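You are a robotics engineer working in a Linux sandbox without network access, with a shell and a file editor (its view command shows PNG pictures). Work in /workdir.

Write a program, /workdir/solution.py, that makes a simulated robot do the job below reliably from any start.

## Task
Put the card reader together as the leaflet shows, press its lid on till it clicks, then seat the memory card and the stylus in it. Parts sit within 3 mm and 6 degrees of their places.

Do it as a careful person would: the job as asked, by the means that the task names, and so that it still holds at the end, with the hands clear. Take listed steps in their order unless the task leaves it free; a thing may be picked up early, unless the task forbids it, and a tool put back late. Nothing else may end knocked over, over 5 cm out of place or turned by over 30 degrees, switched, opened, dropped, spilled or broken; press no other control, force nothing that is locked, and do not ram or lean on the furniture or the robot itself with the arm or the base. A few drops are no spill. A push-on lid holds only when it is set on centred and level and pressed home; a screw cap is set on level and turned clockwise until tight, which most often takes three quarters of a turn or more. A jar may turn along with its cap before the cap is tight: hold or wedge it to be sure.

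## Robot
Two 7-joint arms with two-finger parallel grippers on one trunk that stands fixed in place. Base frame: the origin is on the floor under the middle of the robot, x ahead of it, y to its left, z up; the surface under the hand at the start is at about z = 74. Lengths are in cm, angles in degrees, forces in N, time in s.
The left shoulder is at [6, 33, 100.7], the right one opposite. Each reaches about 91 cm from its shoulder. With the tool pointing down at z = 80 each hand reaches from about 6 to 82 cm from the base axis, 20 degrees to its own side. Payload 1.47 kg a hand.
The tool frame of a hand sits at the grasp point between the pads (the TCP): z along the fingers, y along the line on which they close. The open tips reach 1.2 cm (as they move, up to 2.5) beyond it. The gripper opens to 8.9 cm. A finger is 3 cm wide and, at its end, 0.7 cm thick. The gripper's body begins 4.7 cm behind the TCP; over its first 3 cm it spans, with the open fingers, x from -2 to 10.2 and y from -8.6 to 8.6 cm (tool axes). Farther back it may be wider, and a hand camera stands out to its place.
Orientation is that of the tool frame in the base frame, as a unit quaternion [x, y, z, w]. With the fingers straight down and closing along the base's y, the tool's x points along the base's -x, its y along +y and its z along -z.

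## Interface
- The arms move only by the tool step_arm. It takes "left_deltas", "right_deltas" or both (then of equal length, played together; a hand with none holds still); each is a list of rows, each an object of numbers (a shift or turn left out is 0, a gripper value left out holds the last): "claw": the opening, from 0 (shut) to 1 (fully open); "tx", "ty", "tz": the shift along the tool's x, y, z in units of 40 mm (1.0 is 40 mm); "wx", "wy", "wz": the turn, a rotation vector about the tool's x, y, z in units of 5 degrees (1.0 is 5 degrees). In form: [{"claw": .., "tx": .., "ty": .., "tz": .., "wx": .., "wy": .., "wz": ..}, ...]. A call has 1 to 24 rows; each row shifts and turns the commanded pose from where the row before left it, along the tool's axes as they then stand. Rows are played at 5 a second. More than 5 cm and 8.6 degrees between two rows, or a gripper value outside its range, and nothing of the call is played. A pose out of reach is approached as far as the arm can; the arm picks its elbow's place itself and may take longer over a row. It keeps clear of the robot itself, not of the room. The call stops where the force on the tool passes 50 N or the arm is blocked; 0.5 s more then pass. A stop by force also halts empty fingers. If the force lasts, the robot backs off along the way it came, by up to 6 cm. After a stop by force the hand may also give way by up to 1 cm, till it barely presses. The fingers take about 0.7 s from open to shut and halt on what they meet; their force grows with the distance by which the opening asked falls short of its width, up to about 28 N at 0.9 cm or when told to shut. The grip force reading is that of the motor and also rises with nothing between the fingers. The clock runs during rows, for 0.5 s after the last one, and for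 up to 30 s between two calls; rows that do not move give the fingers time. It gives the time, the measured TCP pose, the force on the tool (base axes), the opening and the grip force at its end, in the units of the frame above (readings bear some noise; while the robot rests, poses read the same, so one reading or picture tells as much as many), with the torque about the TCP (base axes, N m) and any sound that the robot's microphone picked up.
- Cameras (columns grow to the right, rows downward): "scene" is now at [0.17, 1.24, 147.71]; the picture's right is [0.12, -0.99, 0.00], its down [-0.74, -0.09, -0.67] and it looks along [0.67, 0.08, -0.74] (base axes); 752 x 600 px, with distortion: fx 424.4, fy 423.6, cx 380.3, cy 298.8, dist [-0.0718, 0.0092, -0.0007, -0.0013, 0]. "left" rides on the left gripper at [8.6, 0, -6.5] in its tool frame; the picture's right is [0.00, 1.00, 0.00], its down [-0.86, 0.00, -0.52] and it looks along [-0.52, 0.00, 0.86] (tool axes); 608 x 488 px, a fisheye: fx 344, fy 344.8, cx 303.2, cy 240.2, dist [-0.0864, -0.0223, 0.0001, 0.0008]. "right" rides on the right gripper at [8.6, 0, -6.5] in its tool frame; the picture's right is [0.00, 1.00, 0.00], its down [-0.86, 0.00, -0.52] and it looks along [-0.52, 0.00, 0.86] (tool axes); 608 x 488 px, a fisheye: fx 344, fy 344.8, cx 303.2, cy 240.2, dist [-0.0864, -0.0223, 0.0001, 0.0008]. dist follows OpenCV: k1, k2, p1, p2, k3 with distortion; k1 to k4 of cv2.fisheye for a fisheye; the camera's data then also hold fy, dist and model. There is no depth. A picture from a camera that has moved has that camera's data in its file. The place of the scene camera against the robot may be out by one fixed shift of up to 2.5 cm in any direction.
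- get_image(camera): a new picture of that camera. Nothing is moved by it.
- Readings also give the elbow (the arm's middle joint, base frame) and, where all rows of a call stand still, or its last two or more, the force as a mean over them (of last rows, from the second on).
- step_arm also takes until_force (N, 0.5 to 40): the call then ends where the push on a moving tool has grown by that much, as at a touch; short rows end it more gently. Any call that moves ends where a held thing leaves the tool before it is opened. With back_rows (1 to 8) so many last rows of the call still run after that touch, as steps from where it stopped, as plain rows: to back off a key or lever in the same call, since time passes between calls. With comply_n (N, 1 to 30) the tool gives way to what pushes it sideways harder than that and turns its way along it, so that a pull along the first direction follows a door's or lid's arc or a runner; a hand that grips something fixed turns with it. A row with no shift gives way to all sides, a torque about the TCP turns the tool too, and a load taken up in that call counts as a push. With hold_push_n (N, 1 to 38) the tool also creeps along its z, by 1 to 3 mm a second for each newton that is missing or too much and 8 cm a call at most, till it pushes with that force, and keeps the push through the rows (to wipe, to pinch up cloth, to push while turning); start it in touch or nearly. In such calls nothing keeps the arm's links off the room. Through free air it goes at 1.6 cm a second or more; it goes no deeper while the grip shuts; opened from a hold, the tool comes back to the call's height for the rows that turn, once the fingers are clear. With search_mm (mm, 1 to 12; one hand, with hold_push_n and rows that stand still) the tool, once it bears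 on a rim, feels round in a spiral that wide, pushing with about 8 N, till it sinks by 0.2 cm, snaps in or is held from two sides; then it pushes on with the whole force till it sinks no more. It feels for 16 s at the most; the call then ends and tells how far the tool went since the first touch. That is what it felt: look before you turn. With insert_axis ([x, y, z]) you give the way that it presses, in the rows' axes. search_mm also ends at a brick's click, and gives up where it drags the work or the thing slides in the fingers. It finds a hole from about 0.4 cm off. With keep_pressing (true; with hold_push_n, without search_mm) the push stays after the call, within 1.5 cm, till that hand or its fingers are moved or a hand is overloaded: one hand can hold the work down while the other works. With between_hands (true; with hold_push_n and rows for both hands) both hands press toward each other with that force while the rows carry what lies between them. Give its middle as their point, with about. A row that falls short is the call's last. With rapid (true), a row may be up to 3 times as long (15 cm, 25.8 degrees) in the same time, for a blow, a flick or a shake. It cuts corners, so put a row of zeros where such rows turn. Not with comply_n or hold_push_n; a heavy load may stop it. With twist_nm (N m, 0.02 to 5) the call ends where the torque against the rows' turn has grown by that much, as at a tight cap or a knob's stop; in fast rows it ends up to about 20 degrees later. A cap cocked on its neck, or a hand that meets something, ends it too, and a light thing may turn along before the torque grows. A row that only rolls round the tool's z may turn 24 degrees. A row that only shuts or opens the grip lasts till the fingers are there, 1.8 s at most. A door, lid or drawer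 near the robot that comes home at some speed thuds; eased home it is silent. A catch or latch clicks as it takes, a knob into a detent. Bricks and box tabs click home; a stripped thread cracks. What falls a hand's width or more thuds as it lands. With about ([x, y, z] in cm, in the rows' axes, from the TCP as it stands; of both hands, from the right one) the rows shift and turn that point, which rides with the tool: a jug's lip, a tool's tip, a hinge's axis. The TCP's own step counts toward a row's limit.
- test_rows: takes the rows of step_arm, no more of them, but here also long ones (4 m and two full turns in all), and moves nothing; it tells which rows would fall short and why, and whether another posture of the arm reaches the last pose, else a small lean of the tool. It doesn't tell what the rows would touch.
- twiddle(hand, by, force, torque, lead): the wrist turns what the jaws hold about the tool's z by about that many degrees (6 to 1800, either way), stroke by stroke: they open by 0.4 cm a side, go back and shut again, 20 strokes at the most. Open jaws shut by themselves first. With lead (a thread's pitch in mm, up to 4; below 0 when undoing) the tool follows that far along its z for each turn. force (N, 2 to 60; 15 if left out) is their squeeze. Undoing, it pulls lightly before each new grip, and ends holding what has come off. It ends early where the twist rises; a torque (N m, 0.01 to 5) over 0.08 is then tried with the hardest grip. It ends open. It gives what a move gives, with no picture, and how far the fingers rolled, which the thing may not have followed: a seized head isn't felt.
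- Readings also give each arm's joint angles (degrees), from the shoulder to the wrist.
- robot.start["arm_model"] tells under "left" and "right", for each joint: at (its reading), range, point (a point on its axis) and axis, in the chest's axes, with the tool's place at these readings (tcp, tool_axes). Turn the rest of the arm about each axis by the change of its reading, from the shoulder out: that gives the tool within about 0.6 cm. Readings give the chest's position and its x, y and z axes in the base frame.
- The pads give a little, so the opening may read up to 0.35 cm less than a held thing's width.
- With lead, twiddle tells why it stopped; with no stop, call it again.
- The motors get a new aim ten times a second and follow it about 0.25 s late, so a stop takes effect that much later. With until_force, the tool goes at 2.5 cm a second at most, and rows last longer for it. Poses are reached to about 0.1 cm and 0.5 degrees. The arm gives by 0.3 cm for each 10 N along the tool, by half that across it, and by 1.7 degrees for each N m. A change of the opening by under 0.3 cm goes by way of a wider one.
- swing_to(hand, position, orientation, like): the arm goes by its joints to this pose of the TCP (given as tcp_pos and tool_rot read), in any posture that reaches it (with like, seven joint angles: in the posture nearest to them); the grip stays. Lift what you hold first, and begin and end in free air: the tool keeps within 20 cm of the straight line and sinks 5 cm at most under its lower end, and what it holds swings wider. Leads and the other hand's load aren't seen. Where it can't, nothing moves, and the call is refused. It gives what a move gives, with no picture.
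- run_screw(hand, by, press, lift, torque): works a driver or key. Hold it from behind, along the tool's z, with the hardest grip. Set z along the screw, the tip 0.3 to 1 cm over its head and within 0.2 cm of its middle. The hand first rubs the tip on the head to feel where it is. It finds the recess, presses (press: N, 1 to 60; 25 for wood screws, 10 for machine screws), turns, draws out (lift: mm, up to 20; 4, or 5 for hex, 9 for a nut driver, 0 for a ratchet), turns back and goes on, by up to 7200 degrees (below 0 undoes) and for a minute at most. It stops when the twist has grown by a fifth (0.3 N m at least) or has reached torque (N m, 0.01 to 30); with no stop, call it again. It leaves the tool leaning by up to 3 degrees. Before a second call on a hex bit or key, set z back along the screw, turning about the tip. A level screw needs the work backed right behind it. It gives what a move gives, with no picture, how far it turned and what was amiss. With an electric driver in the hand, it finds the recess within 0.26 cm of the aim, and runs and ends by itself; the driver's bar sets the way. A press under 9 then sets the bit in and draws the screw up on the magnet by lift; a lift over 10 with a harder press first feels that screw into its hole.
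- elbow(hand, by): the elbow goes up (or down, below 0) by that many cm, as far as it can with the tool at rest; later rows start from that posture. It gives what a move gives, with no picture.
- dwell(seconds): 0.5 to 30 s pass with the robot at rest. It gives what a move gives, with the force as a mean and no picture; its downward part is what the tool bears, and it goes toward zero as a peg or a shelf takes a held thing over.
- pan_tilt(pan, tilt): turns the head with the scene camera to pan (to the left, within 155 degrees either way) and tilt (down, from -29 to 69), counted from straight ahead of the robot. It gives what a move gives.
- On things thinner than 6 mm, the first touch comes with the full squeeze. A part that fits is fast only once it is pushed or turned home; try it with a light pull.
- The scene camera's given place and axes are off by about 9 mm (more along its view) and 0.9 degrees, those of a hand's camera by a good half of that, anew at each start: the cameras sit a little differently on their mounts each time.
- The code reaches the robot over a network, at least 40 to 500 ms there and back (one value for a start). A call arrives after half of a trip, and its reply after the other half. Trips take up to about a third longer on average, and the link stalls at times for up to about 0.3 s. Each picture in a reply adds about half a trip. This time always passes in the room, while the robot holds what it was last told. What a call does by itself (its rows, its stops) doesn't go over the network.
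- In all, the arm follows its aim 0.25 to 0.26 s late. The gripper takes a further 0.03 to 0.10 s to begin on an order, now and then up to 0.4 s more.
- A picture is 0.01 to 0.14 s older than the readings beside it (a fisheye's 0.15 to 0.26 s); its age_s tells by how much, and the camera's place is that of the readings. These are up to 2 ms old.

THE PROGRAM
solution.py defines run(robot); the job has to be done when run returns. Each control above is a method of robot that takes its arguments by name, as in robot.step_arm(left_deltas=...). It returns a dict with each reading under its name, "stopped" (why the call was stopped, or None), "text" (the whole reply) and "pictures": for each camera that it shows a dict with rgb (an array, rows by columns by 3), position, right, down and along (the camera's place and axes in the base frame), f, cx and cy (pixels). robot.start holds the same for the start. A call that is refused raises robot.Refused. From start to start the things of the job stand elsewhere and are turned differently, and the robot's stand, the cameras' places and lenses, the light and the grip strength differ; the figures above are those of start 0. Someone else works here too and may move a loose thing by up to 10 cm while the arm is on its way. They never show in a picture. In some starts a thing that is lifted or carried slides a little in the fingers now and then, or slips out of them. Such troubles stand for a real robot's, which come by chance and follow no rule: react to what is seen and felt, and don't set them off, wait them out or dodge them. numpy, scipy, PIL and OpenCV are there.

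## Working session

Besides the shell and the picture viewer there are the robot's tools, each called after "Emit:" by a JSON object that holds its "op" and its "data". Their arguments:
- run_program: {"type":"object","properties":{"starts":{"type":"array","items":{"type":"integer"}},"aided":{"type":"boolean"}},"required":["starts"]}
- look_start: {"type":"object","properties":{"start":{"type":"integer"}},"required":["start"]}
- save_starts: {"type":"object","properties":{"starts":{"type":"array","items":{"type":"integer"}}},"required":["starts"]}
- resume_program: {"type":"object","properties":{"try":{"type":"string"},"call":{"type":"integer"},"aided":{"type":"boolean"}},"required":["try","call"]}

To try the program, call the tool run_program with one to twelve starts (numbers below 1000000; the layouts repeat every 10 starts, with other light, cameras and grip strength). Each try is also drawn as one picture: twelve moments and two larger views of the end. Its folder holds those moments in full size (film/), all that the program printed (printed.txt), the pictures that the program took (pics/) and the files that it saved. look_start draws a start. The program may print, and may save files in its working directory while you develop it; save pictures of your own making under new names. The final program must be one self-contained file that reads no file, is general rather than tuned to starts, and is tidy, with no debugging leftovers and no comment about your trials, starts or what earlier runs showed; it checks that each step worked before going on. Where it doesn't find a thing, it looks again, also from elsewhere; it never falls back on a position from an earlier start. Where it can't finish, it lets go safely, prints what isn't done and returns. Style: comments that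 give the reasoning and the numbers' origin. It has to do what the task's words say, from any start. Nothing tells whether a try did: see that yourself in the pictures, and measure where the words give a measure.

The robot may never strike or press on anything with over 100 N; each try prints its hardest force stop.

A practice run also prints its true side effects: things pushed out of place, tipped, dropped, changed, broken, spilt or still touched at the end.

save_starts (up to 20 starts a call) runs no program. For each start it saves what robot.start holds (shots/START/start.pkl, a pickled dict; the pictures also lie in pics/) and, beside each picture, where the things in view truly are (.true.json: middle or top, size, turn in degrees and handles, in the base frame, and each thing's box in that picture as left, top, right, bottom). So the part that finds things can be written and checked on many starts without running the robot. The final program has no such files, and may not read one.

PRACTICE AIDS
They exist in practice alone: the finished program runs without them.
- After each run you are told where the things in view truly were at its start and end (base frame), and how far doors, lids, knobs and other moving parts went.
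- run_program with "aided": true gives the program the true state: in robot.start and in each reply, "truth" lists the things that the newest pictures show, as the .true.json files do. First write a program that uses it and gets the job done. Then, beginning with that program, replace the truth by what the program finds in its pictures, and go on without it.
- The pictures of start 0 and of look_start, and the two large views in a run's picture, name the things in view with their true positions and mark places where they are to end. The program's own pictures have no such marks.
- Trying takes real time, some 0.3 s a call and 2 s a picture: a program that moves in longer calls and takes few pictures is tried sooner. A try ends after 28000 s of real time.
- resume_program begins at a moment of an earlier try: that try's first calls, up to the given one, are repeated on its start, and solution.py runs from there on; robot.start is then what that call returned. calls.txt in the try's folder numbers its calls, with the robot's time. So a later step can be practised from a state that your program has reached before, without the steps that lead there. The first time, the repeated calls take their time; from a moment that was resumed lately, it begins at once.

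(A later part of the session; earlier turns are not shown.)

```bash
cd /workdir && sed -n 331,600p src/70_job.py; cat dev/t48.py dev/tools.py dev/logs.py dev/debug.py
```

```text
    def inspect_lid(self, views):
        seat, others = self.seat('lid'), scene_of(self.standing('lid', *self.seated))
        start = best_pose(views, SHAPES['lid'], [seat], grid(0.8, 0.8, 0.08), others, 1.5, 0.05)[1]
        lid = Guess(SHAPES['lid'], start, [0.3, 0.3, 0.3, 4, 4, 4])
        fit([lid], views, (6, 4, 2, 1.5), others, [views[1].mount])
        self.things['lid'] = lid.pose
        if lid.agreement < SEEN:
            self.lost.add('lid')
        return 'lid' not in self.lost and self.lid_is_on()

    def lid_is_on(self):
        """Level and at its height, the lid lies round the shell's rim, and tells where the reader is."""
        lid, (_, high, tilt, _) = self.things['lid'], self.misfit('lid')
        if abs(high) > 0.3 or tilt > 3:
            return False
        self.things['lid'] = self.seat('lid')
        self.move_reader('lid', lid)
        self.things['lid'] = lid
        return True

    def press_lid(self, arm):
        """Presses on the lid with the tips of both fingers, one over each long wall, till it clicks."""
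        opening = 3.6  # the light pipe passes between the tips
        top = self.things['lid'] @ pose([0, 0, 2.4 + tip_depth(opening)])
        tools = np.array([pose(top[:3, 3], attitude(heading(top[:3, 0]) + a)) for a in (0, 180)])
        tool = tools[(strain(arm.shoulder, tools) + norm(tools - arm.aim, (1, 2))).argmin()]
        self.watch(arm, tool, self.things['lid'][:3, 3] + UP)
        arm.travel(raised(tool, 1.0), self.relief(), opening)
        arm.move(raised(tool, -1.0), 0.1, until_force=TOUCH)
        for force in (22, 36):  # the catches take between 10 and 20 N
            arm.play([arm.aim] * 12, hold_push_n=force)
            if self.clicked():
                break
        # The fingers spread under the load, and a call ends where they spring back.
        for _ in range(3):
            if not arm.move(raised(tool, 4), 0.4):
                break
        arm.play([arm.aim] * 3, FULL_OPENING)
        self.things['lid'], self.pressed = self.seat('lid'), True

    def set_down(self, arm, goal):
        """Puts the held part on the table, and sees how it has come to rest."""
        name = arm.load[0]
        self.park(self.other(arm))
        arm.travel(raised(goal @ inverse(arm.load[1]), 1.5), self.relief())
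        views, others = [arm.look()], scene_of(self.standing())
        held = self.held_guess(arm, views, others)
        fit([held], views, (4, 2, 1.5), others)
        if held.agreement > SEEN:
            arm.load = (name, inverse(views[0].tool) @ held.pose)
        tool = nearest_alike(name, goal, arm.tcp @ arm.load[1]) @ inverse(arm.load[1])
        arm.play(line(arm.aim, raised(tool, 1), 0.4, 3) + line(raised(tool, 1), raised(tool, -1), 0.15),
                 until_force=TOUCH)
        self.release(arm)
        guess = measure(name, self.things[name], [arm.look()], self.things, (8, 4, 2, 1.5))
        self.things[name] = guess.pose
        if guess.agreement < SEEN:
            self.lost.add(name)

    def unload(self, arm):
        """Puts what a hand holds on a free spot, in the way of resting that is easiest to reach."""
        name, in_hand = arm.load
        spot = self.spare_spot(name)
        goals = np.array([rest @ turn for rest in rests_at(name, spot) for turn in SYMMETRIES[name]])
        costs = hand_costs([arm], goals @ inverse(in_hand), arm.width, self.relief(), False)[0]
        as_held = resting(name, (arm.tcp @ in_hand)[:3, :3], spot)
        self.set_down(arm, goals[costs.argmin()] if np.isfinite(costs.min()) else as_held)

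    def goals(self, name):
        """Where a part is to go, with an added cost for poses that need one more move."""
        if name == 'shell':
            spot = self.free_spot(WORK_SPOT, 12, name)
            return [(pose(spot, rz(yaw)), 0) for yaw in (0, 180)]
        if SEATS[name][0] not in self.seated:  # its seat is still to come: about there
            return [(pose([*WORK_SPOT, TABLE + 0.5]), 0)]
        if name == 'stylus' and not self.only_turned(name):
            return [(self.seat(name) @ pose(rot=rz(yaw)), 3 * bool(yaw)) for yaw in range(0, 360, 30)]
        short = [(raised(self.seat(name), SLIDES_HOME[name]), 2)] if name in SLIDES_HOME else []
        return [(self.seat(name), 0)] + short

    def only_turned(self, name):
        return name == 'stylus' and (np.abs(self.misfit(name)[:3]) < [0.3, 0.3, 9]).all()

    def spare_spot(self, name):
        """A free spot for a part to wait on, beside the place of the work."""
        work = self.things['shell'][:2, 3] if self.seated else self.free_spot(WORK_SPOT, 12, 'shell')
        side = 1 if centre_of(name, self.things[name])[1] > work[1] else -1
        return self.free_spot(work[:2] + [2, 17 * side], 9, name)

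    def plan(self, name, direct=True, without=()):
        return plan(name, self.things[name], self.goals(name), self.spare_spot(name), self.arms,
                    self.relief(name, *without), self.failed, direct)

    def neighbours(self, name, within):
        """The parts that lie this near to a part, seen from above; the nearest first."""
        def points(part):
            return apply(self.things[part], SHAPES[part].points[::4])[:, :2]

        outline = cv2.convexHull(points(name).astype(np.float32))
        gaps = {part: min(-cv2.pointPolygonTest(outline, tuple(q), True) for q in points(part))
                for part in SEATS if part in self.things and part != name}
        return sorted((part for part in gaps if gaps[part] < within), key=gaps.get)

    def removable(self, name):
        """Loose, or seated with nothing in it or over it."""
        hosts = [SEATS[part][0] for part in self.seated[1:]]
        return name not in self.seated or name not in hosts + ['lid'] and not self.covered(name)

    def put_aside(self, name, move):
        self.pick(name, move)
        self.lift(move.arm)
        self.set_down(move.arm, move.goal)

    def make_room(self, name, direct):
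        """Takes away the part that keeps the fingers from a part or from its seat."""
        near = dict.fromkeys(self.neighbours(name, 6) + self.neighbours('shell', 4) * direct)
        near = sorted((part for part in near if part != name and self.removable(part)),
                      key=lambda part: part in self.seated)
        # One that alone makes the difference, or else the first of several that do.
        for parts in [[part] for part in near] + [near] * (len(near) > 1):
            if self.plan(name, direct, parts):
                for part in parts:
                    move = self.plan(part, direct=False)
                    if move:
                        return self.put_aside(part, move)
        return self.drag(name)

    def drag(self, name):
        """Draws a part that the fingers can't get round into the open, with their shut tips on its top."""
        self.lost.add(name)  # whatever comes of it, it needs a close look
        p, relief, points = self.things[name], self.relief(name), SHAPES[name].points
        top = apply(p, points)
        top = top[top[:, 2] > top[:, 2].max() - 0.15].mean(0)
        tools = []
        for yaw, lean in itertools.product(range(0, 360, 30), grid(30, 30, 15)):
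            tips = hand_points(0, 0)[0] @ attitude(yaw, lean).T
            tools.append(pose(top - tips[tips[:, 2] < tips[:, 2].min() + 0.01].mean(0), attitude(yaw, lean)))
        options = []
        for bearing in range(0, 360, 30):
            way = np.array([pose(cm * rz(bearing)[0]) for cm in range(7)])
            if relief.room(relief.bare, way[1:] @ p, points).min() > -0.2:
                costs = sum(hand_costs(self.arms, step @ tools, 0, relief, False) for step in way[::2])
                k, t = np.unravel_index(costs.argmin(), costs.shape)
                end = apply(way[-1], [top])
                gain = min(self.room_round(end, name)[0], 7) - 0.3 * norm(end[0, :2] - WORK_SPOT)
                gain -= 8 * (name in ROUND) * abs(np.cross(p[:3, 2], rz(bearing)[0])[2])  # it would roll off
                options.append((costs.min() / 4 - gain, self.arms[k], tools[t], way[-1]))
        cost, arm, tool, shift = min(options, key=lambda option: option[0], default=[np.inf] * 4)
        if not np.isfinite(cost):
            raise Trouble(f'there is no way to get hold of the {name}')
        self.park(self.other(arm))
        arm.travel(raised(tool, 1.5), self.relief(), 0)
        arm.move(raised(tool, -0.5), 0.1, until_force=TOUCH)
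        arm.move(shift @ arm.aim, 0.3, hold_push_n=4)
        arm.move(raised(arm.aim, 4), 0.4)
        self.things[name] = shift @ p

    def finish(self, name, arm):
        """With a part let go of at its seat: presses it home if it is the lid, and checks it."""
        if name == 'lid':
            self.press_lid(arm)
        # Short of its catches the lid stands 1 to 2 mm high.
        if self.inspect(name, arm) and (name != 'lid' or self.clicked() or self.misfit(name)[1] < 0.05):
            self.seated.append(name)

    def deliver(self, arm, goal):
        """Takes a held part to its seat."""
        name = arm.load[0]
        if self.only_turned(name):
            self.turn_in_seat(arm)
            self.watch(arm, arm.aim, centre_of(name, self.things[name]))
        else:
            self.insert(arm, goal)
        self.release(arm)
        self.finish(name, arm)

    def carry_out(self, name, move):
        if name == 'shell' or not move.final:
            self.put_aside(name, move)
            if move.final and name not in self.lost:
                self.seated.append(name)
            return
        turning = self.only_turned(name)
        self.pick(name, move)
        if not turning:
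            self.lift(move.arm)
        self.deliver(move.arm, move.goal)

    def advance(self, name):
        """Makes the next move toward getting a part into its place."""
        # Any lost part may be in the way; one that has been sought in vain waits till its turn.
        for part in (self.landmark(), name, *(part for part in STEPS if not self.vain_searches[part])):
            if part in self.lost:
                return self.search(part)
        for arm in self.arms:
            if arm.load and arm.load[0] == name != 'shell' and self.can_seat(arm):
                return self.deliver(arm, self.target(arm) @ arm.load[1])
            if arm.load:
                return self.unload(arm)
        # A part that slipped out over its seat may have dropped right into it.
        if name == 'lid' and (self.clicked() or not self.pressed) and self.lid_is_on():
            arm = min(self.arms, key=lambda arm: -arm.sign * self.things[name][1, 3])
            self.park(self.other(arm))
            return self.finish(name, arm)
        if name not in ('shell', 'lid') and self.in_seat(name):
            return self.seated.append(name)
        strays = [part for part in self.neighbours('shell', 0.1) if part not in self.seated + [name]]
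        name = (strays + [name])[0]
        move = self.plan(name, direct=not strays)
        return self.carry_out(name, move) if move else self.make_room(name, not strays)

    def recover(self):
        """After trouble: notes what the hands still hold, and lifts them out of the work."""
        for arm in self.arms:
            arm.play([arm.aim] * 2)
            if arm.load and not arm.holds():
                name, in_hand = arm.load
                self.things[name] = resting(name, RESTS[name][0], (arm.tcp @ in_hand)[:2, 3])
                self.lost.add(name)
                arm.load = None
            arm.move(raised(arm.aim, np.clip(TABLE + 12 - arm.aim[2, 3], 0, 4)), 0.4)
            if arm.load:
                self.things[arm.load[0]] = arm.tcp @ arm.load[1]

    def still_to_do(self):
        return [name for name in STEPS if name not in self.seated]

    def work(self):
        """Takes the steps in their order; gives up where one of them keeps going wrong."""
        self.survey()
        tries = dict.fromkeys(STEPS, 0)
        while self.still_to_do():
            name = self.still_to_do()[0]
            tries[name] += 1
            if tries[name] > MOST_TRIES or max(self.vain_searches.values(), default=0) > 1:
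                return
            try:
                self.advance(name)
            except (Trouble, self.robot.Refused) as trouble:
                print(f'{name}: {trouble}')
                self.recover()

    def withdraw(self):
        """Puts down what is still held, and takes both hands clear."""
        for arm in self.arms:
            if arm.load:
                self.unload(arm)
        for arm in self.arms:
            self.park(arm)


def run(robot):
    job = Job(robot)
    for stage in (job.work, job.withdraw):
        try:
            stage()
        except (Trouble, robot.Refused) as trouble:
            print(trouble)
            job.recover()
    missing = job.still_to_do()
    print('Not in place: ' + ', '.join(missing) if missing else 'The card reader is put together.')
from logs import *
V,C=load(sys.argv[1]);ims=[];keys=sorted(V)
def votes(p,view,others):
    x, z = np.meshgrid(np.linspace(-1, 1, 41), np.linspace(5.75, 6.75, 21))
    screws = np.hypot(np.abs(x) - 0.7, z - 6.45) < 0.24;out=[]
    for side in(1,-1):
        face = apply(p, np.stack([x, np.full_like(x, side), z], -1))
        to = view.camera[:3, 3] - face[10, 20];facing = side * unit(to) @ p[:3, 1]
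        if facing>.2:
            light = np.log(view.sample(view.project(face)).mean(-1) + 0.05);light -= np.median(light, 0)
            marks = (cv2.GaussianBlur(light, (0, 0), 1) - cv2.GaussianBlur(light, (0, 0), 4)) ** 2
            out.append('s%d f%.2f d%.0f see%.1f r%.1f'%(side,facing,norm(to),in_plain_sight(view, face[::5, ::5].reshape(-1, 3), others).mean(),np.sqrt(marks[screws].mean() / (np.median(marks) + 1e-4))))
    return ' '.join(out)
for i,n in enumerate(keys):
    if n>=int(sys.argv[2]):
        v=V[n];nx=V[keys[min(i+1,len(keys)-1)]]
        p=v.tool@v.load[1] if v.load else (V[n-1].tool@V[n-1].load[1] if n-1 in V and V[n-1].load else v.things['stylus'])
        s=votes(p,v,scene_of(v.things,['stylus']));print(n,s)
        ims.append(label(overlay(v,[],apply(p,[0,0,5.5]),3.5,n=400,g=.5),'%d %s'%(n,s)))
sheet(ims[:12],4,'/tmp/a.png')
import sys,glob,pickle,json,time
sys.path.insert(0,'/workdir/dev')
for f in sorted(glob.glob('/workdir/src/*.py')): exec(compile(open(f).read(),f,'exec'))
from vis import pic,sheet,gam
np.set_printoptions(precision=3,suppress=True,linewidth=160)
def overlay(view,items,t,half,n=520,g=.8,others=(),asp=.75,color=True):
    """zoom on t with the outlines of (shape,pose) items"""
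    c=view.project(np.array(t,float)); d=norm(np.array(t)-view.camera[:3,3]); hp=half/d*view.focal[0]
    s=n/2/hp; M=np.array([[-s,0,n/2+s*c[0]],[0,-s,n*asp/2+s*c[1]]])
    if not view.fisheye: M=np.array([[s,0,n/2-s*c[0]],[0,s,n*asp/2-s*c[1]]])
    im=gam(cv2.warpAffine(np.ascontiguousarray(view.rgb[...,::-1]),M,(n,int(n*asp)),flags=cv2.INTER_CUBIC),g).copy()
    for k,(sh,p) in enumerate(items):
        o=Outline(view,sh,p,others=list(others)+[x for j,x in enumerate(items) if j!=k],most=5000)
        off,w=o.match(p,2)
        for uv,a,b in zip(view.project(apply(p,o.points)),off,w):
            q=M@np.r_[uv,1]
            cv2.circle(im,(int(q[0]*16),int(q[1]*16)),14,(0,255,255) if (b>.3 and abs(a)<.7) else (255,0,255),-1,cv2.LINE_AA,4)
    return im
def ortho(view,p,z,w,h,s=80,g=.8,c=(0,0),grid=1.):
    u,v=np.meshgrid((np.arange(int(w*s))+.5)/s-w/2+c[0],c[1]+h/2-(np.arange(int(h*s))+.5)/s)
    m=view.project(apply(p,np.stack([u,v,0*u+z],-1))).astype(np.float32)
    im=gam(cv2.remap(view.rgb,m[...,0],m[...,1],cv2.INTER_CUBIC)[...,::-1],g).copy()
    for x in np.arange(-20,20,grid):
        for y in np.arange(-20,20,grid):
            cv2.drawMarker(im,(int((x-c[0]+w/2)*s),int((h/2-y+c[1])*s)),(0,255,255) if abs(x)+abs(y)>1e-6 else (0,0,255),cv2.MARKER_CROSS,5)
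    return im
def merr(m): return np.r_[m.error[:3,3],turn_vector(m.error[:3,:3])]
def pstr(p): return '%s yaw %.2f tilt %.2f'%(p[:3,3],heading(p[:3,0]),angle_between(p[:3,2],UP))
def refine(build,P,free,items,reach=2,iters=4,prior=.1):
    """items: list of (views,pose). Fits the dims in dict P (keys free), poses fixed."""
    P=dict(P);P0=dict(P)
    def edges(sh): return np.concatenate([q.edges for s in sh.solids for q in [s]+s.cuts])
    for it in range(iters):
        sh=build(**P);E0=edges(sh)
        dE=[(edges(build(**{**P,k:P[k]+1e-3}))-E0)/1e-3 for k in free]
        H=np.eye(len(free))/prior**2;b=np.array([P0[k]-P[k] for k in free])/prior**2
        for views,p in items:
            for v in views:
                o=Outline(v,sh,p,most=5000);off,w=o.match(p,reach);w=w/(1+(off/(.35*reach))**2)
                e=sh.edge[o.index];s=sh.share[o.index][:,None];uv=v.project(apply(p,o.points))
                J=np.stack([((v.project(apply(p,o.points+1e-3*(d[e,0]*(1-s)+d[e,1]*s)))-uv)*o.across).sum(1)/1e-3 for d in dE],1)
                H+=J.T@(J*w[:,None]);b+=J.T@(w*off)
        for k,x in zip(free,np.linalg.solve(H,b)): P[k]=float(P[k]+x)
    return P
def show(P): print(', '.join('%s=%.3f'%kv for kv in P.items()))
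def pair(v): return v
FLAT=[3,3,.001,.01,.01,20]; FREE=[3,3,3,20,20,20]
def nominal(s,c):
    d=pickle.load(open(f'/workdir/shots/{s}/start.pkl','rb'))
    v=View(d['pictures'][c],Mount()); T=pose(d[c+'_tcp_pos'],Rotation.from_quat(d[c+'_tool_rot']).as_matrix())
    return pose((inverse(T)@v.given)[:3,3],ry(-31.05)@rz(90))
def _box(x0,x1,y0,y1,z0,z1): return prism(rect(x0,x1,min(y0,y1),max(y0,y1)),z0,z1,(.1,.1,.1))
def fing0(w):
    t=2.46-5.5+np.sqrt(5.5**2-(w/2-.9)**2);h=w/2;out=[]
    for s in(-1,1):
        out+=[_box(-1.52,1.52,s*(h+.16),s*(h+.74),t-3.55,t),prism(oblong(3.72,2.96,.2),0,.14,(.1,.1,.1),place=pose([0,s*(h+(.02 if s>0 else .16)),t-1.82],np.array([[0,1,0],[0,0,1],[1,0,0.]]))),_box(-.75,.75,s*(h+.74),s*(h+1.42),t-3.5,t-.96)]
    return Shape(out)
def calib0(pics,ws,N):
    m=Mount();V=[View(p,m) for p in pics]
    # dark silhouette search for a first shift
    G=[Guess(fing0(w),v.given@inverse(N),[.001]*3+[.001]*3) for v,w in zip(V,ws)]
    for reach in (40,30,20,12,8,4,2,2):
        m0=m.error.copy()
        for v,g in zip(V,G): fit([g],[v],(reach,),mounts=[m])
    print('calib',merr(m),[round(g.agreement,2) for g in G]);return m
NAMES={'reader shell':'shell','circuit board':'board','battery pack':'battery','brass sleeve':'sleeve','red button':'button','light pipe':'pipe','memory card':'card','reader stylus tool':'stylus','reader lid':'lid','leaflet':'leaflet'}
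def truth_of(L):
    T={}
    for r in L.values():
        for t in r.get('truth') or []: T[NAMES.get(t['name'],t['name'])]=t
    return T
def survey_views(s,run='005'):
    M=pickle.load(open('/workdir/dev/mounts005.pkl','rb'))
    L=pickle.load(open(f'/workdir/runs/{run}_start{s}/log.pkl','rb'));V=[]
    for c in('left','right'):
        m=Mount();m.error=M[s,c];N=inverse(nominal(s,c))
        for i in range(4):
            v=View(pic(L[c+str(i)]),m);T=v.given@N;v.hand=[(finger_shape(8.88),T),(knuckle_shape(8.88),T)];V.append(v)
    return V,View(pic(L['scene']),Mount()),truth_of(L)
from tools import *
def load(run):
    L=pickle.load(open(f'/workdir/runs/{run}/log.pkl','rb'));V={};C={};last=None
    class Lazy(dict):
        def __getitem__(s,n):
            e=dict.__getitem__(s,n)
            if isinstance(e,View): return e
            d=e[1];g=d['given']
            v=View(dict(rgb=cv2.imdecode(d['rgb'],1),right=g[:3,0],down=g[:3,1],along=g[:3,2],position=g[:3,3],f=d['focal'][0],fy=d['focal'][1],cx=d['middle'][0],cy=d['middle'][1],dist=d['dist'],model='fisheye'),Mount(d['error']))
            v.tool=d['tool'];v.side=d['side'];v.n=d['n'];v.things=e[2];v.load=e[3];v.hand=[]
            if len(e)>4: v.seated,v.lost=e[4],e[5]
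            for y,p in d['hand']:
                o=round(2*(y-1.42),2);v.hand+=[(finger_shape(o),p),(knuckle_shape(o),p)]
            v.truth={NAMES.get(t['name'],t['name']):t for t in C[n][4].get('truth') or []}
            s[n]=v;return v
    V=Lazy()
    for e in L:
        if e[0]=='view': dict.__setitem__(V,e[1]['n'],e)
        elif e[0]=='call': C[e[1]]=e
    return V,C
def raw(v): return np.ascontiguousarray(v.rgb[::-1,::-1,::-1])
def tcp_of(c,side): r=c[4];return pose(r[side+'_tcp_pos'],Rotation.from_quat(r[side+'_tool_rot']).as_matrix())
def dstr(a, b):
    d = inverse(a) @ b
    return 'mm%s deg%s' % (np.round(10 * d[:3, 3], 1), np.round(turn_vector(d[:3, :3]), 1))
def label(im,t): cv2.putText(im,str(t),(4,16),0,.55,(0,0,255),2);return im


# ======================= development only =======================
import pickle, traceback, time
np.set_printoptions(precision=2, suppress=True, linewidth=170)
LOG, JOB, _print = [], [], print
OUT = open('notes.txt', 'w')
def note(*a):
    s = ' '.join(str(x) for x in a); LOG.append(('note', s)); OUT.write('[%d] %s\n' % (JOB[0].robot.n if JOB else 0, s)); OUT.flush()
def print(*a):
    _print(*a); note('!!', *a)
def pstr(p): return '%s y%.1f t%.1f' % (p[:3, 3], heading(p[:3, 0]), angle_between(p[:3, 2], UP))
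def dstr(a, b):
    d = inverse(a) @ b
    return 'mm%s deg%s' % (np.round(10 * d[:3, 3], 1), np.round(turn_vector(d[:3, :3]), 1))
class Tap:
    def __init__(s, robot): s.r = robot; s.start = robot.start; s.Refused = robot.Refused; s.n = 0; s.truth = {}
    def __getattr__(s, k):
        f = getattr(s.r, k)
        def call(**kw):
            r = f(**kw); s.n += 1
            for t in r.get('truth') or []: s.truth[t['name']] = t
            LOG.append(('call', s.n, k, {a: (b if not a.endswith('deltas') else len(b)) for a, b in kw.items()}, {a: b for a, b in r.items() if a != 'pictures'}))
            odd = [l for l in r['text'].split('\n') if ('out of reach' in l or not l.startswith(('time_s', 'left', 'right', 'chest', 'head pan', 'stopped', 'age_s'))) and l.strip()]
            if k in ('elbow', 'swing_to'): note('   ', k, kw['hand'], r[kw['hand'] + '_joint angles'])
            if odd and k != 'get_image': note('   TEXT', odd)
            opt = {a: b for a, b in kw.items() if a in ('until_force', 'hold_push_n', 'search_mm')}
            if r.get('stopped') or 'hold_push_n' in opt:
                side = 'left' if 'left_deltas' in kw else 'right'
                note('   stop', opt, np.array(r[side + '_tcp_pos']), 'F', r[side + '_wrist_force'], 'w', r[side + '_grip_width'], (r.get('stopped') or '').split(';')[0].replace('the force on the tool changed by as much as was asked', 'touch'))
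            return r
        return call
_look = Arm.look
def look(s):
    v = _look(s); v.n = s.robot.n; v.side = s.side
    pic = dict(rgb=cv2.imencode('.png', v.rgb)[1], given=v.given, tool=v.tool, error=v.mount.error, focal=v.focal, middle=v.middle, dist=v.dist, n=v.n, side=v.side,
               hand=[(float(np.abs(s.corners[:, 1]).max()), p) for s, p in v.hand[::2]])
    LOG.append(('view', pic, {k: p.copy() for k, p in JOB[0].things.items()}, s.load, list(JOB[0].seated), set(JOB[0].lost)))
    return v
Arm.look = look
def dump(): pickle.dump(LOG, open('log.pkl', 'wb'))
def watch(cls, name, before=None, after=None):
    f = getattr(cls, name)
    def g(s, *a, **k):
        if before: before(s, *a, **k)
        t = time.process_time(); r = f(s, *a, **k); s.dt = time.process_time() - t
        if after: after(s, r, *a, **k)
        return r
    setattr(cls, name, g)
def truth(s, n):
    t = next((t for k, t in s.robot.truth.items() if n in k), None)
    return t and 'TRUE %s y%s t%s' % (t['centre'], t['yaw'], t.get('tilt'))
def _things(s):
    note('things', '; '.join('%s %s' % (n, pstr(p)) for n, p in s.things.items() if n in STEPS))
    note('   lost', s.lost, 'cpu %.0f' % s.dt)
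watch(Job, 'survey', None, lambda s, r: (_things(s), note('mounts', *[np.r_[a.mount.error[:3, 3], turn_vector(a.mount.error[:3, :3])] for a in s.arms])))
watch(Job, 'advance', lambda s, n: note('== advance', n, 'lost', s.lost, 't %.0f' % s.arms[0].reply['time_s']))
watch(Job, 'search', lambda s, n: note('search', n), lambda s, r, n: note('  found', pstr(s.things[n]), centre_of(n, s.things[n]), truth(s, n), 'cpu %.0f' % s.dt))
watch(Job, 'plan', None, lambda s, r, n, direct=True, without=(): note('plan', n, without or '', None if r is None else (r.arm.side, 'w%.2f' % r.width, 'cost %.1f' % r.cost, 'final' * r.final, 'tilt %.0f->%.0f' % (angle_between((r.start @ r.grasp)[:3, 2], -UP), angle_between((r.goal @ r.grasp)[:3, 2], -UP)), 'goal ' + pstr(r.goal)), 'cpu %.0f' % s.dt))
watch(Job, 'pick', None, lambda s, r, n, m: note('picked', n, pstr(s.things[n]), 'w %.2f' % m.arm.opening, 'vs plan', dstr(inverse(m.grasp), m.arm.load[1])))
def _pre_sight(s, arm): s.was = (arm.load[1].copy(), s.things['shell'].copy())
watch(Job, 'sight', _pre_sight, lambda s, r, arm: note(' sight held', dstr(s.was[0], arm.load[1]), 'reader', dstr(s.was[1], s.things['shell']), 'home', (r @ s.target(arm))[:3, 3]))
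watch(Job, 'insert', None, lambda s, r, arm, g: note(' inserted at', arm.tcp[:3, 3]))
watch(Job, 'set_down', None, lambda s, r, arm, g: note('set down; goal', pstr(g), 'lost', s.lost))
watch(Job, 'inspect', None, lambda s, r, n, arm: note('inspect', n, r, np.array(s.misfit(n)), 'lost', s.lost, 'seated', s.seated))
watch(Job, 'press_lid', None, lambda s, r, arm: note('pressed lid', arm.clicks))
watch(Job, 'beside', None, lambda s, r, arm, home: note(' beside', (inverse(home) @ r)[:3, 3], 'cpu %.1f' % s.dt))
watch(Job, 'watch', None, lambda s, r, h, tool, pt, *more: note(' watcher', s.other(h).aim[:3, 3] - pt, 'tool y', tool[:3, 1], 'twist %.0f %.0f' % (h.twist, s.other(h).twist)))
watch(Job, 'make_room', lambda s, n, d: note('make room', n, d))
watch(Job, 'unload', lambda s, arm: note('unload'))
_fit = fit
def fit(guesses, views, *a, **k):
    r = _fit(guesses, views, *a, **k)
    import sys
    who = sys._getframe(1).f_code.co_name
    if who in ('sight', 'inspect', 'inspect_lid', 'set_down'):
        names = {id(v): k for k, v in SHAPES.items()}
        note('  fit', who, ' '.join('%s %.2f/%d' % (names[id(g.shape)], g.agreement, g.in_sight) for g in guesses))
    return r
_init = Job.__init__
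def _new(s, robot): JOB.append(s); _init(s, robot)
Job.__init__ = _new
_run = run
def run(robot):
    t = time.time()
    try: (globals().get('experiment') or _run)(Tap(robot))
    except Exception: print(traceback.format_exc())
    finally: _print('calls', JOB[0].robot.n, 'real %.0f' % (time.time() - t), 'cpu %.0f' % time.process_time()); dump()
```

```bash
cd /workdir && cat src/40_arm.py src/50_grasps.py
```

```text
# ---------------------------------------------------------------------------
# Room for the hand, and the reach of the arm
# ---------------------------------------------------------------------------
class Relief:
    """The height of all that stands on the table, on a grid of 1 mm.

    It is also kept widened by 1.5, 4.5 and 10 mm: for the least room that a
    finger needs, for ample room, and for the coarser points on the hand's body.
    """
    CORNER, CELL, SIZE = np.array([10.0, -75.0]), 0.1, (1500, 1150)

    def __init__(self, things, without=()):
        layers = []
        for shape, p in scene_of(things, without):
            for solid in shape.solids:
                a, b = apply(p, solid.edges[:, 0]), apply(p, solid.edges[:, 1])
                points = np.vstack([a + share * (b - a) for share in np.linspace(0, 1, 25)])
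                z = points[:, 2]
                levels = np.linspace(z.min(), z.max(), min(25, int(np.ptp(z) / 0.2) + 2))
                layers += [(top, cv2.convexHull(self.cells(points[z >= low])))
                           for low, top in zip(levels, levels[1:])]
        self.bare = np.full(self.SIZE, TABLE, np.float32)
        for top, outline in sorted(layers, key=lambda layer: layer[0]):
            cv2.fillConvexPoly(self.bare, outline, top)
        self.tight, self.ample, self.wide = (
            cv2.dilate(self.bare, cv2.getStructuringElement(cv2.MORPH_ELLIPSE, (n, n)))
            for n in (3, 9, 21))

    def cells(self, points):
        cells = np.round((points[..., :2] - self.CORNER) / self.CELL).astype(np.int32)
        return np.clip(cells, 0, np.array(self.SIZE[::-1], np.int32) - 1)

    def room(self, heights, poses, points):
        """For each pose, how far the lowest of the points stays above what is under it."""
        least = np.zeros(len(poses))
        for i in range(0, len(poses), 500):
            some = poses[i:i + 500].astype(np.float32)
            world = points.astype(np.float32) @ some[:, :3, :3].transpose(0, 2, 1)
            world += some[:, None, :3, 3]
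            cells = self.cells(world)
            least[i:i + 500] = (world[..., 2] - heights[cells[..., 1], cells[..., 0]]).min(1)
        return least


def posture(shoulder, poses):
    """Stretch (cm), wrist bend and wrist twist (degrees) and wrist height for tool poses.

    From the arm's model: upper arm 29.8 cm, forearm 35.1 cm with its axis 12.7 degrees
    under it, and a wrist 24.7 cm behind the TCP and 7.6 cm beside the tool's axis. The
    elbow is taken to be straight above the line from shoulder to wrist.
    """
    x, z = poses[..., :3, 0], poses[..., :3, 2]
    behind = poses[..., :3, 3] - 24.7 * z - shoulder
    wrist = behind
    for _ in range(4):
        stretch = norm(wrist, -1)
        along = unit(wrist)
        under = unit(along * along[..., 2:] - UP)
        cosine = (stretch ** 2 + 35.1 ** 2 - 29.8 ** 2) / (2 * 35.1 * stretch)
        droop = (np.arccos(np.clip(cosine, -1, 1)) + np.radians(12.7))[..., None]
        forearm = along * np.cos(droop) + under * np.sin(droop)
        beside = unit(forearm - z * (forearm * z).sum(-1, keepdims=True))
        wrist = behind - 7.6 * beside
    bend = np.degrees(np.arccos(np.clip((forearm * z).sum(-1), -1, 1)))
    # A wrist above the tool's axis that has flipped over counts as bent the other way.
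    bend *= np.where((np.cross(forearm, z) * np.cross(along, -UP)).sum(-1) < -0.1, -1, 1)
    twist = np.degrees(np.arctan2(-(np.cross(beside, x) * z).sum(-1), (beside * x).sum(-1)))
    return norm(wrist, -1), bend, twist, wrist[..., 2] + shoulder[2]


def strain(shoulder, poses):
    """A cost for how near the arm is to its limits in these poses; beyond them it is infinite."""
    stretch, bend, twist, height = posture(shoulder, poses)
    # Straight, the arm spans 64.9 cm; the last joint stops at 175 degrees, and the arm's
    # own choice of elbow moves that by up to 20; at no bend the wrist locks.
    fine = (stretch < 64.0) & (np.abs(twist) < 158) & (bend > 20) & (bend < 150)
    fine &= (height > TABLE + 12) & (stretch > 25)
    cost = (np.maximum(stretch - 59, 0) / 5) ** 2 + (np.maximum(np.abs(twist) - 140, 0) / 25) ** 2
    return np.where(fine, cost + (np.maximum(45 - bend, 0) / 25) ** 2, np.inf)


def attitude(yaw, lean=(0, 0, 0)):
    """The tool turned by yaw about the vertical, then leant by a rotation vector."""
    return spin(lean) @ rz(yaw) @ DOWN


def yaw_and_lean(p):
    lean = least_turn(-UP, p[:3, 2])
    return heading(-lean.T @ p[:3, 0]), turn_vector(lean)


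def between(a, b, share):
    turn = turn_vector(b[:3, :3] @ a[:3, :3].T)
    return pose(a[:3, 3] + share * (b[:3, 3] - a[:3, 3]), spin(share * turn) @ a[:3, :3])


def line(a, b, step, turn_step=7.0):
    """Poses from a to b, evenly spaced."""
    shift, turn = norm(b[:3, 3] - a[:3, 3]), norm(turn_vector(b[:3, :3] @ a[:3, :3].T))
    count = max(1, int(np.ceil(max(shift / step, turn / turn_step))))
    return [between(a, b, share) for share in np.arange(1, count + 1) / count]


def leg(a, b, turn, pace, relief, points, upright=False):
    """Poses from a to b: up, across and down, just high enough for the points to clear all by 1.5 cm.

    upright: halfway, the tool points straight down.
    """
    (yaw0, lean0), (_, lean1) = yaw_and_lean(a), yaw_and_lean(b)
    start, shift, halfway = a[:3, 3], (b - a)[:3, 3], (lean0 + lean1) / 2 * (not upright)
    leaning = 2 * max(norm(lean0 - halfway), norm(lean1 - halfway))
    count = int(max(norm(shift) / pace, (abs(turn) + leaning) / 7.5)) + 1
    leans = np.vstack([np.linspace(lean0, halfway, 3 * count, False), np.linspace(halfway, lean1, 3 * count + 1)])
    fine = np.array([pose(start + s * shift, attitude(yaw0 + s * turn, lean))
                     for s, lean in zip(np.linspace(0, 1, len(leans)), leans)])
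    needed = fine[:, 2, 3] + 1.5 - relief.room(relief.wide, fine, points)
    path = fine[::6].copy()
    # A straight slope will do where it is clear all along; else the way is level.
    if (needed > fine[:, 2, 3]).any():
        path[:, 2, 3] = np.maximum(path[:, 2, 3], needed.max())
    return line(a, path[0], 2.5) + list(path[1:]) + line(path[-1], b, 1.5)


class Trouble(Exception):
    """A step went wrong in a way that calls for a new look and a new plan."""


class Arm:
    """One arm with its gripper and camera."""
    # With the second joint at 0, the first and third lie on one axis. There the arm can trade
    # turns between them almost without moving, so that is where it waits.
    HOME_JOINTS = [-32, 0, 0, 116, 0, 64, -90]

    def __init__(self, robot, side):
        self.robot, self.side = robot, side
        self.sign = 1 if side == 'left' else -1
        self.home = pose([45.9, 57.9 * self.sign, 97.3], attitude(122 * self.sign))
        self.clicks = 0  # how many the microphone has picked up
        self.read(robot.start)
        self.aim = self.tcp.copy()  # rows add up on the commanded pose, which no reading gives
        axes = np.array(robot.start['chest axes'])
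        self.shoulder = robot.start['chest position'] + robot.start['arm_model'][side]['point'][0] @ axes
        self.mount = Mount()
        given = View(robot.start['pictures'][side], self.mount).given
        self.camera_on_tool = pose((inverse(self.tcp) @ given)[:3, 3], ry(-31.05) @ rz(90))
        self.load = None  # the name of what it holds, and its pose in the tool's frame
        self.width = 0.0  # of what it holds, between the pads

    def read(self, reply):
        self.reply = reply
        self.tcp = pose(reply[f'{self.side}_tcp_pos'],
                        Rotation.from_quat(reply[f'{self.side}_tool_rot']).as_matrix())
        self.opening = float(np.clip(reply[f'{self.side}_grip_width'], 0, FULL_OPENING))
        self.joints = reply[f'{self.side}_joint angles']
        self.twist = self.sign * self.joints[6]
        self.clicks += any(sound in reply.get('text', '') for sound in ('snap', 'click'))

    def play(self, poses, opening=None, **options):
        """Goes through the poses, one a row. Returns why it ended early or short, if it did."""
        length = norm(np.diff([p[:3] for p in [self.aim] + poses], axis=0) * [20, 20, 20, 1], (1, 2)).sum()
        for first in range(0, len(poses), 24):
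            rows = []
            for p in poses[first:first + 24]:
                step = inverse(self.aim) @ p
                values = np.r_[step[:3, 3] / 4, turn_vector(step[:3, :3]) / 5]
                rows.append(dict(zip(('tx', 'ty', 'tz', 'wx', 'wy', 'wz'), values.tolist())))
                if opening is not None:
                    rows[-1]['claw'] = float(np.clip(opening / FULL_OPENING, 0, 1))
                self.aim = p
            self.read(self.robot.step_arm(**{f'{self.side}_deltas': rows}, **options))
            astray = (norm(self.tcp[:3, 3] - self.aim[:3, 3]) > 1.0
                      or norm(turn_vector(self.tcp[:3, :3].T @ self.aim[:3, :3])) > 4
                      or 'out of reach' in self.reply['text'])
            if self.reply['stopped'] or astray or 'hold_push_n' in options:
                self.aim = self.tcp.copy()
                return self.reply['stopped'] or ('fell short' if astray else None)
        # By chance, long moves land up to 3 mm off and short ones about 0.6 mm. So it is
        # the short ones that tell a lasting gap between the commanded and the true pose.
        if 0.05 < length < 4.5:
            self.aim = between(self.aim, self.tcp, 0.6)
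        return None

    def move(self, target, step=1.0, **options):
        return self.play(line(self.aim, target, step), **options)

    def grip(self, opening):
        self.play([self.aim] * 3, opening)

    def holds(self):
        """The pads give, so that a held thing's width may read up to 0.35 cm short."""
        return self.opening > max(self.width - 0.45, 0.05)

    def points(self, opening=None):
        """Points on the hand and on its load, while the fingers go to another opening."""
        widths = sorted([self.opening, self.opening if opening is None else opening])
        points = list(hand_points(*np.round(widths, 1)))
        if self.load:
            points.append(apply(self.load[1], SHAPES[self.load[0]].points[::3]))
        return np.vstack(points)

    def raise_elbow(self):
        with contextlib.suppress(self.robot.Refused):  # it is on top already
            self.read(self.robot.elbow(hand=self.side, by=30))

    def swing_home(self):
        """Goes home by the joints, which takes back the turns that they gather on their ways."""
        near = shifted(self.home, [0, -3 * self.sign, 0])  # a swing needs somewhere to go
        with contextlib.suppress(self.robot.Refused):  # then the old posture has to do
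            self.read(self.robot.swing_to(
                hand=self.side, position=near[:3, 3].tolist(), like=self.HOME_JOINTS,
                orientation=Rotation.from_matrix(near[:3, :3]).as_quat().tolist()))
            self.aim = self.tcp.copy()

    def untangle(self):
        """With a joint at its stop: up and back into free air, easing the last joint, then home."""
        for _ in range(10):
            x, _, z = self.aim[:3, 3]
            # A swing strays by up to 20 cm and sinks by up to 5 cm.
            if x < 55 and z > TABLE + 20:
                return self.swing_home()
            by = [-5 * (x > 54 and z > TABLE + 12), 0, 4 * (z < TABLE + 21)]
            self.move(shifted(self.aim, by) @ pose(rot=rz(8 * np.sign(self.twist))), 2)
        return None

    def travel(self, target, relief, opening=None):
        """Goes to a pose. An elbow that has swung aside brings the shoulder to its stops."""
        for remedy in (self.raise_elbow, self.untangle, self.raise_elbow, None):
            stopped = self.play(self.way_to(target, relief, opening), opening)
            if not stopped:
                if abs(self.joints[2]) > 60 and target is not self.home:
                    self.raise_elbow()
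                return
            if stopped != 'fell short' or not remedy:
                break
            remedy()
        raise Trouble(f'the {self.side} arm did not arrive: {stopped}')

    def way_to(self, target, relief, opening):
        """Poses that lead to a target over all that stands in the way."""
        def swing(a, b):
            return heading(b - self.shoulder) - heading(a - self.shoulder)

        def toll(way):
            stretch, bend = posture(self.shoulder, np.array(way))[:2]
            # Where the wrist passes through straight it may flip, and the last joint with it.
            return max(p[2, 3] for p in way) + 100 * ((stretch > 64.4) | (bend < 20)).mean()

        start, end, points = self.aim[:3, 3], target[:3, 3], self.points(opening)
        (yaw0, lean0), (yaw1, lean1) = yaw_and_lean(self.aim), yaw_and_lean(target)
        pace = 3.0 if self.load else 4.2
        # Turn the way round that keeps the last joint off its stop.
        turn = posture(self.shoulder, target)[2] - self.twist + swing(start, end)
        turn += wrap(yaw1 - yaw0 - turn)
        way = leg(self.aim, target, turn, pace, relief, points)
        way = min(way, leg(self.aim, target, turn, pace, relief, points, True),
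                  key=lambda option: toll(option) + 3 * (option is not way))
        if toll(way) > max(start[2], end[2]) + 8:
            # The camera would swing over something tall: draw back, and turn where there is room.
            near = np.array([46, (start[1] + end[1]) / 2, TABLE + 12])
            first, last = swing(start, near), swing(near, end)
            stops = [self.aim, pose(near, attitude(yaw0 + first, lean0)),
                     pose(near, attitude(yaw1 - last, lean1)), target]
            detour = [p for a, b, by in zip(stops, stops[1:], (first, turn - first - last, last))
                      for p in leg(a, b, by, pace, relief, points)]
            way = min(way, detour, key=toll)
        return way + [target] * 2  # two rows more, to come to rest

    def look(self):
        """A picture from the hand's camera, with the fingers marked as hiding part of it."""
        view = View(self.robot.get_image(camera=self.side)['pictures'][self.side], self.mount)
        view.tool = view.given @ inverse(self.camera_on_tool)
        opening = round(self.opening, 2)
        view.hand = [(finger_shape(opening), view.tool), (knuckle_shape(opening), view.tool)]
        return view


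def calibrate(views):
    """Finds how a hand's camera really sits, from its open fingers in these views."""
    # In the lightest pixels of all the pictures, only the fingers stay dark.
    view, mount = copy.copy(views[0]), views[0].mount
    view.show(np.max([v.image for v in views], 0))
    fingers, view.hand = Guess(*view.hand[0], [0.001] * 6), view.hand[1:]
    axes = view.camera[:3, :3]
    shifts = np.vstack([grid(1.6, 1.6, 0.16) + z * UP for z in np.arange(-2.8, 2.9, 0.2)])
    found = best_pose([view], fingers.shape, [fingers.pose], shifts @ axes.T, gap=4)[1]
    mount.error = mount.error @ pose((fingers.pose - found)[:3, 3] @ axes)
    # The fingers' model is rougher than the fit takes it to be, by about a factor of three.
    mount.certainty = fit([fingers], [view], (8, 4, 2, 2), mounts=[mount])[6:, 6:] / 9


def recalibrate(views, things):
    """Refines the cameras' seats and the things together: all pictures must agree on them."""
    guesses = {}
    for name in things.keys() - {'leaflet'}:
        flat = laid_flat(name, things[name])
        guesses[name] = (Guess(SHAPES[name], things[name], [1, 1, 1, 5, 5, 5]) if flat is None
                         else Guess(SHAPES[name], flat, FLAT))
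    fit(list(guesses.values()), views, (4, 2, 1.5), scene_of(things, guesses),
        {view.mount: None for view in views}, 200)
    things.update({name: guess.pose for name, guess in guesses.items()})


# ---------------------------------------------------------------------------
# Grasps, and plans that lead from where a part lies to where it belongs
# ---------------------------------------------------------------------------
# Pairs of faces to hold a part by: their middle, the axis across them, the width between
# them, their half sizes, and by how many degrees the fingers may come off the part's top.
ACROSS = {'x': rz(90), 'y': np.eye(3), 'z': rx(90)}
FACES = {
    'shell': [((0, 0, 0.8), 'y', 5.0, (2.0, 0.4), 45)],
    'board': [((-0.2, 1.2, 0.95), 'y', 0.78, (1.5, 0.63), 45),
              ((-0.2, 1.2, 0.95), 'x', 3.0, (0.39, 0.63), 45)],
    'battery': [((0, 0, 0.9), 'y', 2.8, (1.2, 0.9), 180), ((0, 0, 0.9), 'x', 2.4, (1.4, 0.9), 180),
                ((0, 0, 0.9), 'z', 1.8, (1.2, 1.4), 180)],
    'sleeve': [((0, 0, 1.4), 'y', 1.1, (0, 1.4), 180), ((0, 0, 1.4), 'z', 2.8, (0.35, 0.5), 0)],
    'button': [((0, 0, 1.05), 'y', 1.28, (0, 1.05), 180), ((0, 0, 1.1), 'z', 2.2, (0.35, 0.45), 0)],
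    'pipe': [((0, 0, 1.2), 'y', 0.98, (0, 1.1), 180), ((0, 0, 1.2), 'z', 2.4, (0.3, 0.35), 0)],
    'lid': [((0, 0, 1.6), 'y', 5.6, (2.0, 0.8), 45)],
    'card': [((0, 0, 1.6), 'y', 0.21, (1.2, 1.6), 180), ((0, 0, 1.6), 'x', 2.4, (0.1, 1.6), 105)],
    'stylus': [((0, 0, 6.18), 'y', 2.05, (1.12, 0.72), 120), ((0, 0, 6.18), 'x', 2.75, (0.75, 0.72), 120),
               ((0, 0, 4.42), 'y', 1.37, (0.6, 0.6), 105), ((0, 0, 4.42), 'x', 1.37, (0.6, 0.6), 105),
               ((0, 0, 3.45), 'z', 6.9, (0.2, 0.2), 180)],
}
DEPTHS = np.r_[0.28, 0.36, np.arange(0.5, 2.4, 0.18)]  # of the finger tips past a face's near edge
GAP = 0.35  # between each pad and the part before the fingers close
PINCH = 6.0  # the cost of a pinch, which is for when no other grasp will do


class Grasps:
    """The ways to hold a part: the tool's pose in the part's frame, the width and a cost."""

    def __init__(self, name):
        shape = SHAPES[name]
        found = []
        for middle, axis, width, (a, b), slant in FACES[name]:
            frame = pose(middle, ACROSS[axis])
            face = np.unique(np.stack(np.meshgrid(np.linspace(-a, a, 21), [0.0], np.linspace(-b, b, 21)),
                                      -1).reshape(-1, 3), axis=0)
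            beside = apply(inverse(frame), np.vstack([shape.points, shape.corners]))
            beside = beside[np.abs(beside[:, 1]) > width / 2 + 0.04]
            tip = tip_depth(width)
            for angle in range(-slant, min(slant + 1, 180), 15):
                rot = ry(angle) @ DOWN
                flat, rest = face @ rot, beside @ rot
                for aside, depth in itertools.product(np.arange(-5, 6) * 0.4, DEPTHS):
                    at = np.array([aside, 0, flat[:, 2].min() + depth - tip])
                    cost = self.cost(flat - at, rest - at, width)
                    if name in ROUND:  # the other hand's camera must see some of it under the fingers
                        cost += 1.2 * max(1.3 - (flat[:, 2].max() - at[2] - tip), 0) * (axis == 'y')
                    if np.isfinite(cost):
                        found += [(frame @ pose(rot @ at, rot @ rz(flip)), width, cost + 0.1 * abs(aside))
                                  for flip in ((0,) if name in ROUND and axis == 'y' else (0, 180))]
        if name == 'card':
            found += [(tool, 2.4, PINCH) for tool in self.pinches()]
        self.poses, self.widths, self.costs = (np.array(column) for column in zip(*found))

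    @staticmethod
    def pinches():
        """Ways to take a card that lies flat: by its edges, with a corner of each finger tip."""
        for side, flip, (angle, at) in itertools.product(
                (1, -1), (0, 180), ((70, 1.6), (110, 1.6), (45, 2.8), (35, 2.8), (25, 2.8))):
            rot = ACROSS['x'] @ ry(side * angle) @ DOWN @ rz(flip)
            corner = [-1.52 * np.sign(np.round(side * rot[1, 0], 3)), 0, tip_depth(2.4)]
            # Planned 1.3 mm over what the card lies on; the rest of the way is felt.
            yield pose([0, 0.025 * side, at] - rot @ corner, rot)

    @staticmethod
    def cost(face, rest, width):
        """A grasp is the better, the deeper and longer the face lies between the pads."""
        tip, h = tip_depth(width), width / 2 + GAP
        x, y, z = np.abs(rest[:, 0]), np.abs(rest[:, 1]), rest[:, 2]
        if ((x < 1.62) & (y < h + 0.84) & (z < tip + 0.2)
                | (x < 0.85) & (y < h + 1.52) & (z < tip - 0.86) | (x < 2) & (z < tip - 3.6)).any():
            return np.inf
        inside = np.minimum(PAD - np.abs(face[:, 0]), tip - face[:, 2])
        if inside.max() < 0.2:
            return np.inf
        span = norm(np.ptp(face[inside > 0.05], axis=0))
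        return 0.8 / min(inside.max(), 1.2) + 1.0 / np.clip(span, 0.1, 2.0)


grasps_of = functools.lru_cache(None)(Grasps)


def hand_costs(arms, tools, width, relief, watched):
    """For each arm and tool pose, a cost of holding something this wide there.

    watched: the other hand is to look on from its own side.
    """
    tilt = np.degrees(np.arccos(np.clip(-tools[:, 2, 2], -1, 1)))
    roll = np.degrees(np.arcsin(np.clip(np.abs(tools[:, 2, 1]), 0, 1)))
    # The finger tips' lowest corner is a quick first test against the table.
    lowest = tools[:, 2, 3] + tip_depth(width) * tools[:, 2, 2] - 1.52 * np.abs(tools[:, 2, 0])
    costs = np.full((len(arms), len(tools)), np.inf)
    some = np.flatnonzero((tilt < 68) & (roll < 30) & (lowest > TABLE + 0.08))
    tools = tools[some]
    cost = np.array([strain(arm.shoulder, tools) for arm in arms])
    cost += (tilt[some] / 40) ** 2 + (roll[some] / 20) ** 2
    tips, links, body = hand_points(width, width + 2 * GAP)
    if watched:
        # It looks best along the line on which these fingers close.
        cost += 0.7 * tools[:, 0, 1] ** 2
        sideways = body[::3] @ tools[:, 1, :3].T
        for row, arm in zip(cost, arms):
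            row[(arm.sign * sideways).min(0, initial=0) < -8] = np.inf
    for heights, points, need, price in ((relief.ample, body, 0.8, np.inf),
                                         (relief.tight, tips, 0.08, np.inf),
                                         (relief.ample, links, 0.3, np.inf),
                                         (relief.wide, body, 0.8, 4.0),
                                         (relief.ample, tips, 0.25, 0.6)):
        left = np.flatnonzero(np.isfinite(cost).any(0))
        cost[:, left[relief.room(heights, tools[left], points) < need]] += price
    costs[:, some] = cost
    return costs


def grasp_costs(name, p, arms, relief, watched=False, failed=()):
    """For each arm and grasp: the least cost of holding a part that lies at p, and the tool's pose.

    failed: tool poses in which a grasp has gone wrong; those like them cost more.
    """
    grasps, turns = grasps_of(name), p @ np.array(SYMMETRIES[name])
    if name in REVERSIBLE and abs(p[2, 2]) < 0.7:
        turns = np.vstack([turns, end_over_end(name, turns)])
    tools = (turns[:, None] @ grasps.poses).reshape(-1, 4, 4)
    widths = np.tile(grasps.widths, len(turns))
    costs = np.zeros((len(arms), len(tools)))
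    for width in np.unique(widths):
        costs[:, widths == width] = hand_costs(arms, tools[widths == width], width, relief, watched)
    for tool in failed:
        costs += 3 * np.exp(-norm((tools - tool)[:, :3] * [1, 1, 1, 0.5], (1, 2)) ** 2)
    costs = costs.reshape(len(arms), len(turns), -1)
    tools = tools.reshape(len(turns), -1, 4, 4)
    return costs.min(1), tools[costs.argmin(1), np.arange(tools.shape[1])]


class Move:
    """One pick and set-down: the arm, the grasp and its width, the part's first and last pose."""

    def __init__(self, name, arms, here, there, more=0.0, final=False):
        grasps = grasps_of(name)
        total = here[0] + there[0] + grasps.costs
        k, g = np.unravel_index(total.argmin(), total.shape)
        self.cost = total[k, g] + 2.0 + more  # each move is one more chance to drop the part
        self.arm, self.width, self.final = arms[k], grasps.widths[g], final
        self.grasp, self.pinch = grasps.poses[g], grasps.costs[g] == PINCH
        self.start, self.goal = (end[1][k, g] @ inverse(self.grasp) for end in (here, there))


def rests_at(name, spot):
    """The ways in which a part can be put down at a spot on the table."""
    return [resting(name, rz(yaw) @ rest, spot) for rest in RESTS[name] for yaw in range(0, 360, 30)
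            if yaw == 0 or name not in ROUND or abs(rest[2, 2]) < 0.5]


def plan(name, p, goals, spot, arms, relief, failed, direct=True):
    """The first move of the cheapest way from p to one of the (pose, added cost) goals, or None.

    Where no one grasp serves at both ends, or no direct way is wanted, the way leads
    through one or two rests on the table at the free spot.
    """
    here = grasp_costs(name, p, arms, relief, failed=failed)
    if not np.isfinite(here[0]).any():
        return None
    ends = [(grasp_costs(name, goal, arms, relief, name != 'shell'), more) for goal, more in goals]

    def cheapest(moves):
        return min(moves, key=lambda move: move.cost)

    def finish(start):
        return cheapest(Move(name, arms, start, end, more, True) for end, more in ends)

    moves = [finish(here)] if direct else []
    if not moves or moves[0].cost > 8:
        rests = [grasp_costs(name, rest, arms, relief) for rest in rests_at(name, spot)]
        to_go = [finish(rest).cost for rest in rests]
        to_go = [min([cost] + [Move(name, arms, rest, other, more).cost
                               for other, more in zip(rests, to_go) if more < cost - 2])
                 for rest, cost in zip(rests, to_go)]
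        # A part that is only in the way may go to a rest with no known way on.
        moves += [Move(name, arms, here, rest, more if direct else min(more, 30))
                  for rest, more in zip(rests, to_go)]
    return cheapest(moves) if np.isfinite(cheapest(moves).cost) else None
```

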